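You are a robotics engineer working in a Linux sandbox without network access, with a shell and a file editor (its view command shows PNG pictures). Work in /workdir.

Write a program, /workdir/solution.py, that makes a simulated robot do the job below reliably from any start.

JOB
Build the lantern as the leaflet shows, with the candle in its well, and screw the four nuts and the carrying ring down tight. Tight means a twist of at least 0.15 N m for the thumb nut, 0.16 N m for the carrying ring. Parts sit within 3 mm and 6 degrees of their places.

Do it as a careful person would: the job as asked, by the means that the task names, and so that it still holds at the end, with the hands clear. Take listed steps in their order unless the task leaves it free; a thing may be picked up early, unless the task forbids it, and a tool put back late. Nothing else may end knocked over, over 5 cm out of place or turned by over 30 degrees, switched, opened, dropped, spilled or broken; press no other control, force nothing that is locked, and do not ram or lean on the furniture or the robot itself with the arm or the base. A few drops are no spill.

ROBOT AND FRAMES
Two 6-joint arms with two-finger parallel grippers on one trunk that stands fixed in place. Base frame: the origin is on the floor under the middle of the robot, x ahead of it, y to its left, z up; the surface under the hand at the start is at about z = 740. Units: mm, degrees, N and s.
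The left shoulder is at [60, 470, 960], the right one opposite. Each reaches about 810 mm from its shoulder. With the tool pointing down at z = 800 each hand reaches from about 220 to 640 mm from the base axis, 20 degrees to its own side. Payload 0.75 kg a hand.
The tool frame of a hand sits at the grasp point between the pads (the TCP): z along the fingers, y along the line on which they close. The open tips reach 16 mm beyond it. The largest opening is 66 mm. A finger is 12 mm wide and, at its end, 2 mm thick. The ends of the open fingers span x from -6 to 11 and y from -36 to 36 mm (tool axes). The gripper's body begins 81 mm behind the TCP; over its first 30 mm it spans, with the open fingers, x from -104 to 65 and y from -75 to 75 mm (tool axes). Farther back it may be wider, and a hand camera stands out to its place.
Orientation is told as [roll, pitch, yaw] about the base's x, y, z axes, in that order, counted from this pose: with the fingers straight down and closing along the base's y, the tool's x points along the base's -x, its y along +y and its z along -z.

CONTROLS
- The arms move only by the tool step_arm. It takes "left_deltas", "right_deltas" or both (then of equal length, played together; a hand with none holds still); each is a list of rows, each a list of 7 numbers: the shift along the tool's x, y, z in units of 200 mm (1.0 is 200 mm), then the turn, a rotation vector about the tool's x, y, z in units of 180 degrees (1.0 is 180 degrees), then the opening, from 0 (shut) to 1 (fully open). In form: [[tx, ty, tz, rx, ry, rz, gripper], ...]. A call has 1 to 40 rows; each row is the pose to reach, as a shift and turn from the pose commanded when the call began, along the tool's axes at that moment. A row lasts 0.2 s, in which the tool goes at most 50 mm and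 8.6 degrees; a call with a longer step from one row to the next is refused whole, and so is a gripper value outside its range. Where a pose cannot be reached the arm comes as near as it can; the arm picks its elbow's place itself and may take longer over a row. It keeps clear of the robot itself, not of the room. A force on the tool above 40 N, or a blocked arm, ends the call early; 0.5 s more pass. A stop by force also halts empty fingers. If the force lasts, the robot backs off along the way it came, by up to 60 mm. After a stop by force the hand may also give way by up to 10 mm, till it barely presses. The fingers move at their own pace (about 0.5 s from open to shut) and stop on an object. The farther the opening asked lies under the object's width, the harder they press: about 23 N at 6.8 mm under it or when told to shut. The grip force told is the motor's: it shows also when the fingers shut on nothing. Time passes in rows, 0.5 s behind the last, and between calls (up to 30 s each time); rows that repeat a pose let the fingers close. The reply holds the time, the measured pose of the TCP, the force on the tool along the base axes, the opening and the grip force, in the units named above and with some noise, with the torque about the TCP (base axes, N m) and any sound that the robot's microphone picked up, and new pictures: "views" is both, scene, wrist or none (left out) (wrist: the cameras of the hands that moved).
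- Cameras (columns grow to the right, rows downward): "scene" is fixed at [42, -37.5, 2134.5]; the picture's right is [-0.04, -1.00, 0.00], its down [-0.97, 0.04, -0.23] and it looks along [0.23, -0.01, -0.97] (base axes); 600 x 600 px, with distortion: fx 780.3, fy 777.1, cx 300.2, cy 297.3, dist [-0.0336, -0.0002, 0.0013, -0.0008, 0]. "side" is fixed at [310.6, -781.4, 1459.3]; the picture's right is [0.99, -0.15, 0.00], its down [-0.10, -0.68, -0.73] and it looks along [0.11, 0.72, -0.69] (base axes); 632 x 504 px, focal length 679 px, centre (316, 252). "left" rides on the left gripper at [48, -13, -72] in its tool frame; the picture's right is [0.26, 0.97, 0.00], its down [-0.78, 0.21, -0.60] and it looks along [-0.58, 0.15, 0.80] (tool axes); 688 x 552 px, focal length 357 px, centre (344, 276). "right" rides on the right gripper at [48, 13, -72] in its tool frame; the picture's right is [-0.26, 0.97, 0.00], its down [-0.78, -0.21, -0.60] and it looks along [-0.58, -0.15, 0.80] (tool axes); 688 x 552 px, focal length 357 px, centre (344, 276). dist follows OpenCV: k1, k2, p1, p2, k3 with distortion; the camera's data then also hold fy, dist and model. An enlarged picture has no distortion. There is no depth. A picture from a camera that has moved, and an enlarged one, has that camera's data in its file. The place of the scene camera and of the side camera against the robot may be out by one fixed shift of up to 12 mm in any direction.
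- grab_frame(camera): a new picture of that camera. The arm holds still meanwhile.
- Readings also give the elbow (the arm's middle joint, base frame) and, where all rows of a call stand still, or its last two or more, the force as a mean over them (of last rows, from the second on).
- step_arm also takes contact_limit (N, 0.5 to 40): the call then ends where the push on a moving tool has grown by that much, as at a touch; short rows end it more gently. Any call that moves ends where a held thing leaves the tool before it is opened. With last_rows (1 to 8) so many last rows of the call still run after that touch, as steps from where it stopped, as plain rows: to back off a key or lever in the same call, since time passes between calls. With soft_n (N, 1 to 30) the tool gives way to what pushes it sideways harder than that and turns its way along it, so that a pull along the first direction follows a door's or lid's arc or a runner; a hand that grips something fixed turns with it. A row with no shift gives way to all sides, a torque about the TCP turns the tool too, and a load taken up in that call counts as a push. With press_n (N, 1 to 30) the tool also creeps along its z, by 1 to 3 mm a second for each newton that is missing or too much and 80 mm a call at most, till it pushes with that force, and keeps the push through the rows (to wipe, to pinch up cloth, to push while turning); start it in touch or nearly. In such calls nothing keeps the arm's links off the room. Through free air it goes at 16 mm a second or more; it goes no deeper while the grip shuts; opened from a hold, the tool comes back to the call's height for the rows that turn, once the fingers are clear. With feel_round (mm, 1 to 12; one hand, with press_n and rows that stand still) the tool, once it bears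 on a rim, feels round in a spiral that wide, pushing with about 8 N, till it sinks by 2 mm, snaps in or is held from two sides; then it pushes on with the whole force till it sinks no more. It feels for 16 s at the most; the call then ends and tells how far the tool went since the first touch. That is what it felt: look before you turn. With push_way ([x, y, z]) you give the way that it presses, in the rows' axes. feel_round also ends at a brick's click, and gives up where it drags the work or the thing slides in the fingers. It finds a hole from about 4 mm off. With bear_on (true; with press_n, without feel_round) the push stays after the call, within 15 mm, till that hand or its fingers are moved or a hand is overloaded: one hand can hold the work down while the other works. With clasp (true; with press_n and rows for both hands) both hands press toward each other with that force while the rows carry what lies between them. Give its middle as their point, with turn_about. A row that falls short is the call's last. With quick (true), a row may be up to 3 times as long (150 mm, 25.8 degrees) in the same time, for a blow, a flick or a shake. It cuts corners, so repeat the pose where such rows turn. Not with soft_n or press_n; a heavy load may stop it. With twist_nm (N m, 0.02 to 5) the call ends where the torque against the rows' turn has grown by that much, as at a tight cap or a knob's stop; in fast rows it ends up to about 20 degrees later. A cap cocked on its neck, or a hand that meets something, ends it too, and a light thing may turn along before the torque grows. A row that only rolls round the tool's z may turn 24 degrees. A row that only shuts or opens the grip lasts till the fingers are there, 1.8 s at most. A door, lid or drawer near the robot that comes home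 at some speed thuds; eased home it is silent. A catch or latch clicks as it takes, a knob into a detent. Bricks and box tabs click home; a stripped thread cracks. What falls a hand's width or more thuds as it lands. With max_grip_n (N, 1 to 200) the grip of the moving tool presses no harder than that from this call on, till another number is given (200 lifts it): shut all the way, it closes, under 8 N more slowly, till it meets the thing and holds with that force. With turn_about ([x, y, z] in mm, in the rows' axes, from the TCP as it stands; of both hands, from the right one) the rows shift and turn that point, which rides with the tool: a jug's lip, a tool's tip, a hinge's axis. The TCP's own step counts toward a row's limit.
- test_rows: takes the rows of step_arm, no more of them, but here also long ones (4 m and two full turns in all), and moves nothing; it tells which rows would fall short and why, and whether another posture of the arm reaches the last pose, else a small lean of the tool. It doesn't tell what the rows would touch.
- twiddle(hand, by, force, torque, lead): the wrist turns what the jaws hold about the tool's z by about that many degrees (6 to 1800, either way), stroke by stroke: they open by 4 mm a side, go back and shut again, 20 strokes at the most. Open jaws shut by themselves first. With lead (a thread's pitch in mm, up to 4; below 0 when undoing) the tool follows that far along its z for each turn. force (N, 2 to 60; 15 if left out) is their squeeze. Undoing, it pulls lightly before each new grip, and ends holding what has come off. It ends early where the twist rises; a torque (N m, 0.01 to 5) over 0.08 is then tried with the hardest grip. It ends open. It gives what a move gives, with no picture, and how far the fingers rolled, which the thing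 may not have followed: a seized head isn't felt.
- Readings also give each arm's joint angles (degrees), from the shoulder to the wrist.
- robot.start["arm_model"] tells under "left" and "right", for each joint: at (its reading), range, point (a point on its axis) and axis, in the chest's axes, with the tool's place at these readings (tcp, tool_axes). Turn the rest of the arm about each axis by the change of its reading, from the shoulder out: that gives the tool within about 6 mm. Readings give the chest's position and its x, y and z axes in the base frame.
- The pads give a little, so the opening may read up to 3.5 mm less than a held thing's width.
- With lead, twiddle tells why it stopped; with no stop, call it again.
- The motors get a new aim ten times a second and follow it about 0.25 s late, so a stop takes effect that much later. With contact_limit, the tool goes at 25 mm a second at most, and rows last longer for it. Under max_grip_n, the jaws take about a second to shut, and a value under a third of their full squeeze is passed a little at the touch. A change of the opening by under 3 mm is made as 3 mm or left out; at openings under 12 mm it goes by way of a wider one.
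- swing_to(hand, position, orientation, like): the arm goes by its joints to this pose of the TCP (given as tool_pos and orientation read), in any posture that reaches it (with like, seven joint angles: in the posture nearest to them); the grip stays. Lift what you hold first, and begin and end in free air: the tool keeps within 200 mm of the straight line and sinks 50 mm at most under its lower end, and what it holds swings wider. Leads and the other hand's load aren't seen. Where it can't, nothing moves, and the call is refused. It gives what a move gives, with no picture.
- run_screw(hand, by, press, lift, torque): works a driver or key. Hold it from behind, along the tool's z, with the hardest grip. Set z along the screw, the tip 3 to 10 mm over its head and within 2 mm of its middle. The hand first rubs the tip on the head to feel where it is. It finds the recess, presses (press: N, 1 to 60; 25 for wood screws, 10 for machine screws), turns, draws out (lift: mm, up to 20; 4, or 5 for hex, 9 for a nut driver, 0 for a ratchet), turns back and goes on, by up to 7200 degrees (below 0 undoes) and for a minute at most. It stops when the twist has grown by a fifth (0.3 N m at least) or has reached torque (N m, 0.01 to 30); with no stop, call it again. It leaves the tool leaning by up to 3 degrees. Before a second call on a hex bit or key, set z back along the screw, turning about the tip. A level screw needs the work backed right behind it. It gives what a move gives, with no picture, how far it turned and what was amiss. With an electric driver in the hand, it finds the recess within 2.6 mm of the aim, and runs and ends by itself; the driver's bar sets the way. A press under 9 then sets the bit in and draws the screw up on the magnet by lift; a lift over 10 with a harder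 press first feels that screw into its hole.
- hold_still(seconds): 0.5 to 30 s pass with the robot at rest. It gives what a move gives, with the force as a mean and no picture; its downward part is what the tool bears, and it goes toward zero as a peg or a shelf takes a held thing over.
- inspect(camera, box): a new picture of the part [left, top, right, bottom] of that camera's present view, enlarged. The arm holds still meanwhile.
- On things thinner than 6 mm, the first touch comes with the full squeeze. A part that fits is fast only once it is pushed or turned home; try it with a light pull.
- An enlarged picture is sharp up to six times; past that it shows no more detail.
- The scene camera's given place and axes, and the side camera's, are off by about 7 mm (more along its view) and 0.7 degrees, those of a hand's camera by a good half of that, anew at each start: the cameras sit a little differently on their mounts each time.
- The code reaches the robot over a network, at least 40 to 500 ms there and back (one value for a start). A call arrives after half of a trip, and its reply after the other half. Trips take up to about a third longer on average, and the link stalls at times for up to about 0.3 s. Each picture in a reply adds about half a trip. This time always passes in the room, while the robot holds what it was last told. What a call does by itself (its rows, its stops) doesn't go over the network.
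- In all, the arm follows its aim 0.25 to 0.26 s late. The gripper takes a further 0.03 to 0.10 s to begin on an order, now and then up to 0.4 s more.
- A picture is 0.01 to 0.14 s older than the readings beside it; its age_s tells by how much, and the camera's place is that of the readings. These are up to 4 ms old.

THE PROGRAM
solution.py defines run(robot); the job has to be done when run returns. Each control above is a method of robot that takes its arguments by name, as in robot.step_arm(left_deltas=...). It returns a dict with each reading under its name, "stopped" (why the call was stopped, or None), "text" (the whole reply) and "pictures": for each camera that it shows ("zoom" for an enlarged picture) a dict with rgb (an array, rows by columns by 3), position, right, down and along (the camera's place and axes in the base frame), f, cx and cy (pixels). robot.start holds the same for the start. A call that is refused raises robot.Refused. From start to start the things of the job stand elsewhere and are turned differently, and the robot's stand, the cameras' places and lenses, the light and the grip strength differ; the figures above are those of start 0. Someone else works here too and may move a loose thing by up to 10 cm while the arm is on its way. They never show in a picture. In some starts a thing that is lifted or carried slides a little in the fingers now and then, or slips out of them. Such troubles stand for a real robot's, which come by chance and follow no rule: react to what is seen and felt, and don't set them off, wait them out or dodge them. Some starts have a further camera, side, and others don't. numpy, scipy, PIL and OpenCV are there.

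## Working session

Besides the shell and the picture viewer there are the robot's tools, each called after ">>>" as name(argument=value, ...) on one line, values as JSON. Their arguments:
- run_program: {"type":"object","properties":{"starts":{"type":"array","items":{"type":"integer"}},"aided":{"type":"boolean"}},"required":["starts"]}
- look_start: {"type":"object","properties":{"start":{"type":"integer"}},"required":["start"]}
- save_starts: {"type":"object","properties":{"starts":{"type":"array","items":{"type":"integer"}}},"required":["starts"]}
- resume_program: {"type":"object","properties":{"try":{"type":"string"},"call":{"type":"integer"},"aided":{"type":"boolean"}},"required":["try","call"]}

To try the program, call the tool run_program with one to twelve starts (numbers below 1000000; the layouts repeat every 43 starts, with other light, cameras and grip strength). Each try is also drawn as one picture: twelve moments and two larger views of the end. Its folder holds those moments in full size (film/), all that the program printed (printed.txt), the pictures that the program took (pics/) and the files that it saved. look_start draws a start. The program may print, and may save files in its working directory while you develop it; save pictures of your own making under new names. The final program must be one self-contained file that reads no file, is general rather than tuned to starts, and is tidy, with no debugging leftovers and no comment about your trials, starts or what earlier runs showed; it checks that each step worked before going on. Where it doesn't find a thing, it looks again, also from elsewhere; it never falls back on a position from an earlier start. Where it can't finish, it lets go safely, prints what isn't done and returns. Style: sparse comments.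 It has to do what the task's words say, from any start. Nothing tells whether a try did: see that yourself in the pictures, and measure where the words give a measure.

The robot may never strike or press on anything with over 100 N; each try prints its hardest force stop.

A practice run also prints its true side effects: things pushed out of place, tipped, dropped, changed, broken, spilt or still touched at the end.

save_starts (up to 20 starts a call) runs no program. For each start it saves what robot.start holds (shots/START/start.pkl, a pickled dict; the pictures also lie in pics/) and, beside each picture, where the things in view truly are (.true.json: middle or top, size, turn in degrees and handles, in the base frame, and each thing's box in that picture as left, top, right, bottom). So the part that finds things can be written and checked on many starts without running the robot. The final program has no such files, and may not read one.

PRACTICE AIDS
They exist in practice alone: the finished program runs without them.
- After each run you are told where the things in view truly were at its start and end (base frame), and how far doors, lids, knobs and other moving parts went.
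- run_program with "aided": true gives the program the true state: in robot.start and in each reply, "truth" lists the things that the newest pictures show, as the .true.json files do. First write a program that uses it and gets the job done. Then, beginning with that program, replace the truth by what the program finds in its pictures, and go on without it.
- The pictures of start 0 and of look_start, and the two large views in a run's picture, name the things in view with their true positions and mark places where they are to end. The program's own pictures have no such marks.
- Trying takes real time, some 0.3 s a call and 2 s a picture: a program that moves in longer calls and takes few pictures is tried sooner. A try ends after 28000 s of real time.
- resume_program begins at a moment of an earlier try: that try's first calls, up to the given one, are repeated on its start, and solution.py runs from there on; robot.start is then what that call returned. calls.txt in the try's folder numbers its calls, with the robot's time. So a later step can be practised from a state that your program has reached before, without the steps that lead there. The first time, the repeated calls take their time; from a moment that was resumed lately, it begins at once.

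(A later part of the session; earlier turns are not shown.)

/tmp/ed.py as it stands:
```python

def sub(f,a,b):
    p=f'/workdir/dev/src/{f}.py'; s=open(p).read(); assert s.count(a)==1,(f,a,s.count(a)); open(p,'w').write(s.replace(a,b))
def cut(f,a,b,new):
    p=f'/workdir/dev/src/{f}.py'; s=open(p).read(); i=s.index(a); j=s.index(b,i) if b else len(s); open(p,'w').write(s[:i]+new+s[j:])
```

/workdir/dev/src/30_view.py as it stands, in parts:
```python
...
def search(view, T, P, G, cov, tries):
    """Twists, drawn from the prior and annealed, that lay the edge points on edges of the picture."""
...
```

>>> run_program(starts=[0,32,5,6,10,19,28,29], aided=true)

```text
start 0: the program ran to its end; ended at 2629 s after 1659 calls; force stops 0; side effects: none; picture: runs/027_start0/film.png
truly, at the start (base frame, mm): lantern base middle [433.0, -37.0, 819.0], turned 172.0 degrees; grooved corner post middle [460.0, -180.0, 810.0], turned -90.0 degrees; lantern pane middle [380.0, 150.0, 803.0], turned -90.0 degrees; grooved corner post middle [530.0, -180.0, 810.0], turned 0.0 degrees; lantern pane middle [430.0, 150.0, 803.0], turned -90.0 degrees; grooved corner post middle [460.0, -250.0, 810.0], turned 0.0 degrees; lantern pane middle [480.0, 150.0, 803.0], turned -90.0 degrees; grooved corner post middle [530.0, -250.0, 810.0], turned 90.0 degrees; lantern pane middle [530.0, 150.0, 803.0], turned -90.0 degrees; flameless pillar candle middle [271.0, 254.0, 778.0], turned -132.0 degrees; lantern roof middle [497.0, -363.0, 774.0], turned 167.0 degrees; copper cowl middle [418.0, 289.0, 748.0], turned 6.0 degrees; thumb nut middle [316.0, -59.0, 746.0], turned 127.0 degrees; thumb nut middle [268.0, -346.0, 746.0], turned -88.0 degrees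; thumb nut middle [237.0, 107.0, 746.0], turned 133.0 degrees; thumb nut middle [270.0, -98.0, 746.0], turned 33.0 degrees
truly, at the end (base frame, mm): lantern base middle [300.0, -16.0, 819.0], turned 170.0 degrees; grooved corner post middle [259.0, 41.0, 819.0], turned -100.0 degrees; lantern pane middle [251.0, -8.0, 821.0], turned -99.0 degrees; grooved corner post middle [243.0, -57.0, 819.0], turned -10.0 degrees; lantern pane middle [291.0, -66.0, 821.0], turned 170.0 degrees; grooved corner post middle [341.0, -74.0, 819.0], turned 80.0 degrees; lantern pane middle [308.0, 33.0, 821.0], turned 171.0 degrees; grooved corner post middle [358.0, 25.0, 819.0], turned 170.0 degrees; flameless pillar candle middle [301.0, -18.0, 797.0], turned -169.0 degrees; lantern roof middle [301.0, -16.0, 913.0], turned 170.0 degrees; copper cowl middle [301.0, -17.0, 931.0], turned -37.0 degrees; thumb nut middle [259.0, 41.0, 893.0], turned 129.0 degrees; thumb nut middle [243.0, -57.0, 893.0], turned -102.0 degrees; thumb nut middle [358.0, 24.0, 893.0], turned 99.0 degrees; thumb nut middle [341.0, -74.0, 893.0], turned 0.0 degrees; carrying ring middle [301.0, -16.0, 962.0], turned 73.0 degrees
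#217 t386 trouble in install: the candle is not where it was
#1420 t2150 trouble in install: the ring has moved
#1628 t2470 trouble in screw: the ring is not where it was
#1635 t2480 trouble in ferry: the ring cannot be brought to its place
#1637 t2480 trouble in ferry: the ring cannot be brought to its place
#1639 t2480 trouble in ferry: the ring cannot be brought to its place
#1641 t2480 trouble in ferry: the ring cannot be brought to its place
#1643 t2480 trouble in ferry: the ring cannot be brought to its place
#1645 t2480 trouble in ferry: the ring cannot be brought to its place
#1647 t2480 trouble in ferry: the ring cannot be brought to its place
#1649 t2480 trouble in ferry: the ring cannot be brought to its place
#1651 t2480 trouble in ferry: the ring cannot be brought to its place
#1653 t2480 trouble in ferry: the ring cannot be brought to its place
#1655 t2480 trouble in ferry: the ring cannot be brought to its place
#1657 t2480 trouble in ferry: the ring cannot be brought to its place
#1659 t2480 trouble in ferry: the ring cannot be brought to its place
Not done: a ring is not in its place
NOT DONE ring t2480 [0.21, 0.22, 0.13, 0.16, 0.19, 0.18, 0.22, 0.21, 0.16, 0.2, 0.2, 0.2, 0.2, 0.22, 0.29]

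start 32: the program ran to its end; ended at 2246 s after 1315 calls; force stops 0; side effects: none; picture: runs/027_start32/film.png
truly, at the start (base frame, mm): lantern base middle [323.0, -62.0, 819.0], turned 101.0 degrees; grooved corner post middle [460.0, -180.0, 810.0], turned -90.0 degrees; lantern pane middle [380.0, 150.0, 803.0], turned -90.0 degrees; grooved corner post middle [530.0, -180.0, 810.0], turned 0.0 degrees; lantern pane middle [430.0, 150.0, 803.0], turned -90.0 degrees; grooved corner post middle [460.0, -250.0, 810.0], turned 0.0 degrees; lantern pane middle [480.0, 150.0, 803.0], turned -90.0 degrees; grooved corner post middle [530.0, -250.0, 810.0], turned 90.0 degrees; lantern pane middle [530.0, 150.0, 803.0], turned -90.0 degrees; flameless pillar candle middle [270.0, 331.0, 778.0], turned 61.0 degrees; lantern roof middle [383.0, -367.0, 774.0], turned -94.0 degrees; copper cowl middle [529.0, 6.0, 748.0], turned 158.0 degrees; thumb nut middle [232.0, -380.0, 746.0], turned -161.0 degrees; thumb nut middle [457.0, -6.0, 746.0], turned 88.0 degrees; thumb nut middle [443.0, -58.0, 746.0], turned -94.0 degrees; thumb nut middle [542.0, -314.0, 746.0], turned 168.0 degrees
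truly, at the end (base frame, mm): lantern base middle [282.0, -17.0, 819.0], turned 96.0 degrees; grooved corner post middle [228.0, 27.0, 819.0], turned -84.0 degrees; lantern pane middle [287.0, -67.0, 821.0], turned -174.0 degrees; grooved corner post middle [237.0, -72.0, 819.0], turned 5.0 degrees; lantern pane middle [233.0, -22.0, 821.0], turned -84.0 degrees; grooved corner post middle [337.0, -62.0, 819.0], turned 96.0 degrees; lantern pane middle [277.0, 33.0, 821.0], turned -174.0 degrees; grooved corner post middle [327.0, 37.0, 819.0], turned -174.0 degrees; lantern pane middle [332.0, -12.0, 821.0], turned -84.0 degrees; flameless pillar candle middle [283.0, -17.0, 797.0], turned 6.0 degrees; lantern roof middle [283.0, -17.0, 913.0], turned -85.0 degrees; copper cowl middle [282.0, -17.0, 931.0], turned -167.0 degrees; thumb nut middle [237.0, -72.0, 893.0], turned -156.0 degrees; thumb nut middle [327.0, 38.0, 893.0], turned 81.0 degrees; thumb nut middle [337.0, -62.0, 893.0], turned -93.0 degrees; thumb nut middle [227.0, 28.0, 893.0], turned -176.0 degrees
#172 t318 trouble in lower: the post was not seen in the hand
#222 t424 trouble in install: the candle is not where it was
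The lantern is built.
DONE t2246 [0.22, 0.22, 0.27, 0.27, 0.24, 0.25, 0.27, 0.24, 0.25, 0.24]

start 5: the program ran to its end; ended at 1813 s after 1162 calls; force stops 0; side effects: none; picture: runs/027_start5/film.png
truly, at the start (base frame, mm): lantern base middle [402.0, -39.0, 819.0], turned 145.0 degrees; grooved corner post middle [410.0, -180.0, 810.0], turned -90.0 degrees; lantern pane middle [330.0, 150.0, 803.0], turned -90.0 degrees; grooved corner post middle [480.0, -180.0, 810.0], turned 0.0 degrees; lantern pane middle [380.0, 150.0, 803.0], turned -90.0 degrees; grooved corner post middle [410.0, -250.0, 810.0], turned 0.0 degrees; lantern pane middle [430.0, 150.0, 803.0], turned -90.0 degrees; grooved corner post middle [480.0, -250.0, 810.0], turned 90.0 degrees; lantern pane middle [480.0, 150.0, 803.0], turned -90.0 degrees; flameless pillar candle middle [241.0, 231.0, 778.0], turned 4.0 degrees; lantern roof middle [263.0, -372.0, 774.0], turned 113.0 degrees; copper cowl middle [239.0, -92.0, 748.0], turned -10.0 degrees; thumb nut middle [556.0, -246.0, 746.0], turned -93.0 degrees; thumb nut middle [428.0, -324.0, 746.0], turned -143.0 degrees; thumb nut middle [342.0, -247.0, 746.0], turned -42.0 degrees; thumb nut middle [588.0, -340.0, 746.0], turned -14.0 degrees
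truly, at the end (base frame, mm): lantern base middle [291.0, -76.0, 819.0], turned 59.0 degrees; grooved corner post middle [274.0, -8.0, 819.0], turned -121.0 degrees; lantern pane middle [248.0, -51.0, 821.0], turned -122.0 degrees; grooved corner post middle [222.0, -93.0, 819.0], turned -31.0 degrees; lantern pane middle [334.0, -103.0, 821.0], turned -122.0 degrees; grooved corner post middle [307.0, -145.0, 819.0], turned 59.0 degrees; lantern pane middle [265.0, -119.0, 821.0], turned 149.0 degrees; grooved corner post middle [360.0, -60.0, 819.0], turned 149.0 degrees; lantern pane middle [317.0, -34.0, 821.0], turned 149.0 degrees; flameless pillar candle middle [292.0, -77.0, 797.0], turned -41.0 degrees; lantern roof middle [290.0, -76.0, 913.0], turned 149.0 degrees; copper cowl middle [290.0, -77.0, 931.0], turned -41.0 degrees; thumb nut middle [360.0, -59.0, 893.0], turned -126.0 degrees; thumb nut middle [222.0, -93.0, 893.0], turned -146.0 degrees; thumb nut middle [274.0, -7.0, 893.0], turned -63.0 degrees; thumb nut middle [308.0, -145.0, 893.0], turned -21.0 degrees
#645 t1021 trouble in screw: the nut did not come tight
#894 t1365 trouble in install: the nut is not where it was
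#1137 t1692 trouble in ferry: the ring has moved
#1137 t1692 trouble in ferry: the ring cannot be brought to its place
#1140 t1708 trouble in ferry: the ring cannot be brought to its place
#1142 t1708 trouble in ferry: the ring cannot be brought to its place
#1144 t1708 trouble in ferry: the ring cannot be brought to its place
#1146 t1708 trouble in ferry: the ring cannot be brought to its place
#1148 t1708 trouble in ferry: the ring cannot be brought to its place
#1150 t1708 trouble in ferry: the ring cannot be brought to its place
#1152 t1708 trouble in ferry: the ring cannot be brought to its place
#1154 t1708 trouble in ferry: the ring cannot be brought to its place
#1156 t1708 trouble in ferry: the ring cannot be brought to its place
#1158 t1708 trouble in ferry: the ring cannot be brought to its place
#1160 t1708 trouble in ferry: the ring cannot be brought to its place
#1162 t1708 trouble in ferry: the ring cannot be brought to its place
Not done: a ring is not in its place
NOT DONE ring t1708 [0.26, 0.25, 0.26, 0.25, 0.24, 0.24, 0.26, 0.24, 0.26, 0.2, 0.2, 0.24]

start 6: the program ran to its end; ended at 634 s after 377 calls; force stops 0; side effects: none; picture: runs/027_start6/film.png
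truly, at the start (base frame, mm): lantern base middle [492.0, 23.0, 819.0], turned -141.0 degrees; grooved corner post middle [510.0, -130.0, 810.0], turned -90.0 degrees; lantern pane middle [430.0, 200.0, 803.0], turned -90.0 degrees; grooved corner post middle [580.0, -130.0, 810.0], turned 0.0 degrees; lantern pane middle [480.0, 200.0, 803.0], turned -90.0 degrees; grooved corner post middle [510.0, -200.0, 810.0], turned 0.0 degrees; lantern pane middle [530.0, 200.0, 803.0], turned -90.0 degrees; grooved corner post middle [580.0, -200.0, 810.0], turned 90.0 degrees; lantern pane middle [580.0, 200.0, 803.0], turned -90.0 degrees; flameless pillar candle middle [310.0, 91.0, 778.0], turned -104.0 degrees; lantern roof middle [400.0, -300.0, 774.0], turned -88.0 degrees; copper cowl middle [312.0, 367.0, 748.0], turned 111.0 degrees; thumb nut middle [272.0, -221.0, 746.0], turned -161.0 degrees; thumb nut middle [648.0, -85.0, 746.0], turned -101.0 degrees; thumb nut middle [276.0, -77.0, 746.0], turned -11.0 degrees; thumb nut middle [335.0, -111.0, 746.0], turned 172.0 degrees
truly, at the end (base frame, mm): lantern base middle [322.0, 2.0, 819.0], turned -123.0 degrees; grooved corner post middle [307.0, 71.0, 819.0], turned -123.0 degrees; lantern pane middle [349.0, 44.0, 821.0], turned -33.0 degrees; grooved corner post middle [336.0, -68.0, 819.0], turned 57.0 degrees; lantern pane middle [280.0, 29.0, 821.0], turned -123.0 degrees; grooved corner post middle [252.0, -13.0, 819.0], turned -35.0 degrees; lantern pane middle [295.0, -41.0, 821.0], turned -33.0 degrees; grooved corner post middle [391.0, 16.0, 819.0], turned 146.0 degrees; lantern pane middle [580.0, 200.0, 803.0], turned -90.0 degrees; flameless pillar candle middle [321.0, 3.0, 797.0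], turned -124.0 degrees; lantern roof middle [400.0, -300.0, 774.0], turned -88.0 degrees; copper cowl middle [312.0, 367.0, 748.0], turned 111.0 degrees; thumb nut middle [272.0, -221.0, 746.0], turned -161.0 degrees; thumb nut middle [648.0, -85.0, 746.0], turned -101.0 degrees; thumb nut middle [276.0, -77.0, 746.0], turned -11.0 degrees; thumb nut middle [335.0, -111.0, 746.0], turned 172.0 degrees
#346 t614 trouble in ferry: the post cannot be brought to its place
#349 t622 trouble in ferry: the post cannot be brought to its place
#351 t622 trouble in ferry: the post cannot be brought to its place
#353 t622 trouble in ferry: the post cannot be brought to its place
#355 t622 trouble in ferry: the post cannot be brought to its place
#357 t622 trouble in ferry: the post cannot be brought to its place
#359 t622 trouble in ferry: the post cannot be brought to its place
#361 t622 trouble in ferry: the post cannot be brought to its place
#363 t622 trouble in ferry: the post cannot be brought to its place
#365 t622 trouble in ferry: the post cannot be brought to its place
#367 t622 trouble in ferry: the post cannot be brought to its place
#369 t622 trouble in ferry: the post cannot be brought to its place
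#371 t622 trouble in ferry: the post cannot be brought to its place
#373 t622 trouble in ferry: the post cannot be brought to its place
#375 t622 trouble in ferry: the post cannot be brought to its place
#377 t622 trouble in ferry: the post cannot be brought to its place
Not done: a post is not in its place; a pane is not in its place; a roof is not in its place; a cowl is not in its place; a nut is not in its place; a nut is not in its place; a nut is not in its place; a nut is not in its place; a ring is not in its place
NOT DONE post t622 []

start 10: the program ran to its end; ended at 2854 s after 1473 calls; force stops 0; side effects: none; picture: runs/027_start10/film.png
truly, at the start (base frame, mm): lantern base middle [358.0, -222.0, 819.0], turned 94.0 degrees; grooved corner post middle [460.0, -380.0, 810.0], turned -90.0 degrees; lantern pane middle [380.0, -50.0, 803.0], turned -90.0 degrees; grooved corner post middle [530.0, -380.0, 810.0], turned 0.0 degrees; lantern pane middle [430.0, -50.0, 803.0], turned -90.0 degrees; grooved corner post middle [460.0, -450.0, 810.0], turned 0.0 degrees; lantern pane middle [480.0, -50.0, 803.0], turned -90.0 degrees; grooved corner post middle [530.0, -450.0, 810.0], turned 90.0 degrees; lantern pane middle [530.0, -50.0, 803.0], turned -90.0 degrees; flameless pillar candle middle [406.0, 109.0, 778.0], turned -57.0 degrees; lantern roof middle [543.0, -574.0, 774.0], turned 176.0 degrees; copper cowl middle [245.0, -59.0, 748.0], turned 23.0 degrees; thumb nut middle [279.0, -391.0, 746.0], turned -36.0 degrees; thumb nut middle [316.0, -452.0, 746.0], turned -17.0 degrees; thumb nut middle [227.0, -177.0, 746.0], turned 19.0 degrees; thumb nut middle [534.0, -260.0, 746.0], turned 111.0 degrees
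truly, at the end (base frame, mm): lantern base middle [355.0, -228.0, 819.0], turned 95.0 degrees; grooved corner post middle [301.0, -182.0, 819.0], turned -86.0 degrees; lantern pane middle [359.0, -278.0, 821.0], turned -176.0 degrees; grooved corner post middle [309.0, -282.0, 819.0], turned 4.0 degrees; lantern pane middle [305.0, -232.0, 821.0], turned -85.0 degrees; grooved corner post middle [408.0, -274.0, 819.0], turned 95.0 degrees; lantern pane middle [404.0, -224.0, 821.0], turned -86.0 degrees; grooved corner post middle [400.0, -174.0, 819.0], turned -176.0 degrees; lantern pane middle [351.0, -178.0, 821.0], turned 5.0 degrees; flameless pillar candle middle [356.0, -228.0, 797.0], turned -82.0 degrees; lantern roof middle [355.0, -228.0, 913.0], turned -176.0 degrees; copper cowl middle [355.0, -227.0, 931.0], turned -3.0 degrees; thumb nut middle [400.0, -175.0, 893.0], turned -43.0 degrees; thumb nut middle [309.0, -282.0, 893.0], turned -14.0 degrees; thumb nut middle [408.0, -274.0, 893.0], turned -58.0 degrees; thumb nut middle [301.0, -183.0, 893.0], turned 131.0 degrees
#48 t100 trouble in ferry: the nut was not grasped
#1281 t2487 trouble in ferry: the ring has moved
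The lantern is built.
DONE t2854 [0.23, 0.22, 0.24, 0.17, 0.21, 0.24, 0.2, 0.23, 0.2, 0.2, 0.23, 0.26, 0.24]

start 19: the program ran to its end; ended at 3093 s after 1983 calls; force stops 0; side effects: none; picture: runs/027_start19/film.png
truly, at the start (base frame, mm): lantern base middle [319.0, -122.0, 819.0], turned 69.0 degrees; grooved corner post middle [460.0, -230.0, 810.0], turned -90.0 degrees; lantern pane middle [380.0, 100.0, 803.0], turned -90.0 degrees; grooved corner post middle [530.0, -230.0, 810.0], turned 0.0 degrees; lantern pane middle [430.0, 100.0, 803.0], turned -90.0 degrees; grooved corner post middle [460.0, -300.0, 810.0], turned 0.0 degrees; lantern pane middle [480.0, 100.0, 803.0], turned -90.0 degrees; grooved corner post middle [530.0, -300.0, 810.0], turned 90.0 degrees; lantern pane middle [530.0, 100.0, 803.0], turned -90.0 degrees; flameless pillar candle middle [535.0, 254.0, 778.0], turned -99.0 degrees; lantern roof middle [464.0, -415.0, 774.0], turned -86.0 degrees; copper cowl middle [261.0, 131.0, 748.0], turned -179.0 degrees; thumb nut middle [260.0, -369.0, 746.0], turned -137.0 degrees; thumb nut middle [392.0, -314.0, 746.0], turned 11.0 degrees; thumb nut middle [322.0, 13.0, 746.0], turned 41.0 degrees; thumb nut middle [271.0, 35.0, 746.0], turned 48.0 degrees
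truly, at the end (base frame, mm): lantern base middle [306.0, -133.0, 819.0], turned 60.0 degrees; grooved corner post middle [287.0, -65.0, 819.0], turned -119.0 degrees; lantern pane middle [349.0, -158.0, 821.0], turned 60.0 degrees; grooved corner post middle [238.0, -152.0, 819.0], turned -30.0 degrees; lantern pane middle [281.0, -177.0, 821.0], turned -29.0 degrees; grooved corner post middle [324.0, -201.0, 819.0], turned 60.0 degrees; lantern pane middle [330.0, -90.0, 821.0], turned -30.0 degrees; grooved corner post middle [374.0, -115.0, 819.0], turned 150.0 degrees; lantern pane middle [262.0, -109.0, 821.0], turned -120.0 degrees; flameless pillar candle middle [304.0, -133.0, 797.0], turned -99.0 degrees; lantern roof middle [306.0, -133.0, 913.0], turned -30.0 degrees; copper cowl middle [305.0, -133.0, 931.0], turned 150.0 degrees; thumb nut middle [324.0, -201.0, 893.0], turned -148.0 degrees; thumb nut middle [287.0, -65.0, 893.0], turned 20.0 degrees; thumb nut middle [374.0, -114.0, 893.0], turned 14.0 degrees; thumb nut middle [237.0, -152.0, 893.0], turned 26.0 degrees
#330 t556 trouble in install: the pane does not sit in its place
#1702 t2651 trouble in ferry: the ring is not in the fingers
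#1731 t2701 trouble in install: the arm was stopped on its way
#1943 t3034 trouble in screw: the ring is not where it was
The lantern is built.
DONE t3093 [0.13, 0.16, 0.16, 0.16, 0.2, 0.2, 0.18, 0.22, 0.17, 0.18, 0.21, 0.22, 0.2, 0.2, 0.21, 0.24, 0.17, 0.22, 0.22, 0.27, 0.26, 0.28]

start 28: the program ran to its end; ended at 2142 s after 1405 calls; force stops 0; side effects: none; picture: runs/027_start28/film.png
truly, at the start (base frame, mm): lantern base middle [432.0, -126.0, 819.0], turned 112.0 degrees; grooved corner post middle [560.0, -280.0, 810.0], turned -90.0 degrees; lantern pane middle [480.0, 50.0, 803.0], turned -90.0 degrees; grooved corner post middle [630.0, -280.0, 810.0], turned 0.0 degrees; lantern pane middle [530.0, 50.0, 803.0], turned -90.0 degrees; grooved corner post middle [560.0, -350.0, 810.0], turned 0.0 degrees; lantern pane middle [580.0, 50.0, 803.0], turned -90.0 degrees; grooved corner post middle [630.0, -350.0, 810.0], turned 90.0 degrees; lantern pane middle [630.0, 50.0, 803.0], turned -90.0 degrees; flameless pillar candle middle [342.0, 102.0, 778.0], turned 6.0 degrees; lantern roof middle [615.0, -472.0, 774.0], turned -5.0 degrees; copper cowl middle [461.0, 261.0, 748.0], turned 69.0 degrees; thumb nut middle [376.0, -282.0, 746.0], turned -86.0 degrees; thumb nut middle [660.0, -123.0, 746.0], turned 91.0 degrees; thumb nut middle [333.0, -272.0, 746.0], turned 5.0 degrees; thumb nut middle [680.0, -169.0, 746.0], turned -146.0 degrees
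truly, at the end (base frame, mm): lantern base middle [409.0, -127.0, 819.0], turned 73.0 degrees; grooved corner post middle [375.0, -65.0, 819.0], turned -106.0 degrees; lantern pane middle [457.0, -142.0, 821.0], turned -107.0 degrees; grooved corner post middle [346.0, -160.0, 819.0], turned -17.0 degrees; lantern pane middle [361.0, -113.0, 821.0], turned -107.0 degrees; grooved corner post middle [442.0, -190.0, 819.0], turned 72.0 degrees; lantern pane middle [424.0, -79.0, 821.0], turned -17.0 degrees; grooved corner post middle [471.0, -94.0, 819.0], turned 162.0 degrees; lantern pane middle [395.0, -175.0, 821.0], turned 163.0 degrees; flameless pillar candle middle [408.0, -128.0, 797.0], turned 5.0 degrees; lantern roof middle [409.0, -127.0, 913.0], turned 73.0 degrees; copper cowl middle [410.0, -127.0, 931.0], turned 132.0 degrees; thumb nut middle [346.0, -161.0, 893.0], turned -102.0 degrees; thumb nut middle [471.0, -94.0, 893.0], turned 127.0 degrees; thumb nut middle [442.0, -190.0, 893.0], turned -13.0 degrees; thumb nut middle [375.0, -65.0, 893.0], turned -162.0 degrees
#256 t432 trouble in install: the pane has slipped in the fingers
#440 t702 trouble in install: the pane does not sit in its place
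#452 t736 trouble in ferry: the pane was not grasped
#1241 t1904 trouble in install: the ring has moved
The lantern is built.
DONE t2142 [0.23, 0.21, 0.25, 0.26, 0.27, 0.28, 0.22, 0.27, 0.3, 0.28]

start 29: the program ran to its end; ended at 2278 s after 1466 calls; force stops 0; side effects: none; picture: runs/027_start29/film.png
truly, at the start (base frame, mm): lantern base middle [457.0, -74.0, 819.0], turned -4.0 degrees; grooved corner post middle [510.0, -230.0, 810.0], turned -90.0 degrees; lantern pane middle [430.0, 100.0, 803.0], turned -90.0 degrees; grooved corner post middle [580.0, -230.0, 810.0], turned 0.0 degrees; lantern pane middle [480.0, 100.0, 803.0], turned -90.0 degrees; grooved corner post middle [510.0, -300.0, 810.0], turned 0.0 degrees; lantern pane middle [530.0, 100.0, 803.0], turned -90.0 degrees; grooved corner post middle [580.0, -300.0, 810.0], turned 90.0 degrees; lantern pane middle [580.0, 100.0, 803.0], turned -90.0 degrees; flameless pillar candle middle [383.0, 306.0, 778.0], turned -162.0 degrees; lantern roof middle [521.0, -454.0, 774.0], turned -153.0 degrees; copper cowl middle [568.0, 227.0, 748.0], turned 166.0 degrees; thumb nut middle [345.0, -45.0, 746.0], turned 140.0 degrees; thumb nut middle [330.0, -255.0, 746.0], turned 82.0 degrees; thumb nut middle [409.0, -253.0, 746.0], turned -75.0 degrees; thumb nut middle [314.0, -159.0, 746.0], turned -19.0 degrees
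truly, at the end (base frame, mm): lantern base middle [320.0, -57.0, 819.0], turned -29.0 degrees; grooved corner post middle [300.0, 10.0, 819.0], turned -119.0 degrees; lantern pane middle [276.0, -33.0, 821.0], turned -119.0 degrees; grooved corner post middle [339.0, -125.0, 819.0], turned 60.0 degrees; lantern pane middle [343.0, -13.0, 821.0], turned -29.0 degrees; grooved corner post middle [252.0, -77.0, 819.0], turned -29.0 degrees; lantern pane middle [295.0, -101.0, 821.0], turned -28.0 degrees; grooved corner post middle [387.0, -37.0, 819.0], turned 151.0 degrees; lantern pane middle [364.0, -82.0, 821.0], turned -118.0 degrees; flameless pillar candle middle [319.0, -56.0, 797.0], turned 155.0 degrees; lantern roof middle [319.0, -56.0, 913.0], turned -119.0 degrees; copper cowl middle [318.0, -56.0, 931.0], turned 123.0 degrees; thumb nut middle [300.0, 11.0, 893.0], turned 110.0 degrees; thumb nut middle [339.0, -125.0, 893.0], turned 65.0 degrees; thumb nut middle [388.0, -37.0, 893.0], turned -81.0 degrees; thumb nut middle [252.0, -77.0, 893.0], turned -13.0 degrees
The lantern is built.
DONE t2278 [0.24, 0.23, 0.25, 0.26, 0.26, 0.28, 0.2, 0.21, 0.25, 0.28, 0.27]
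```

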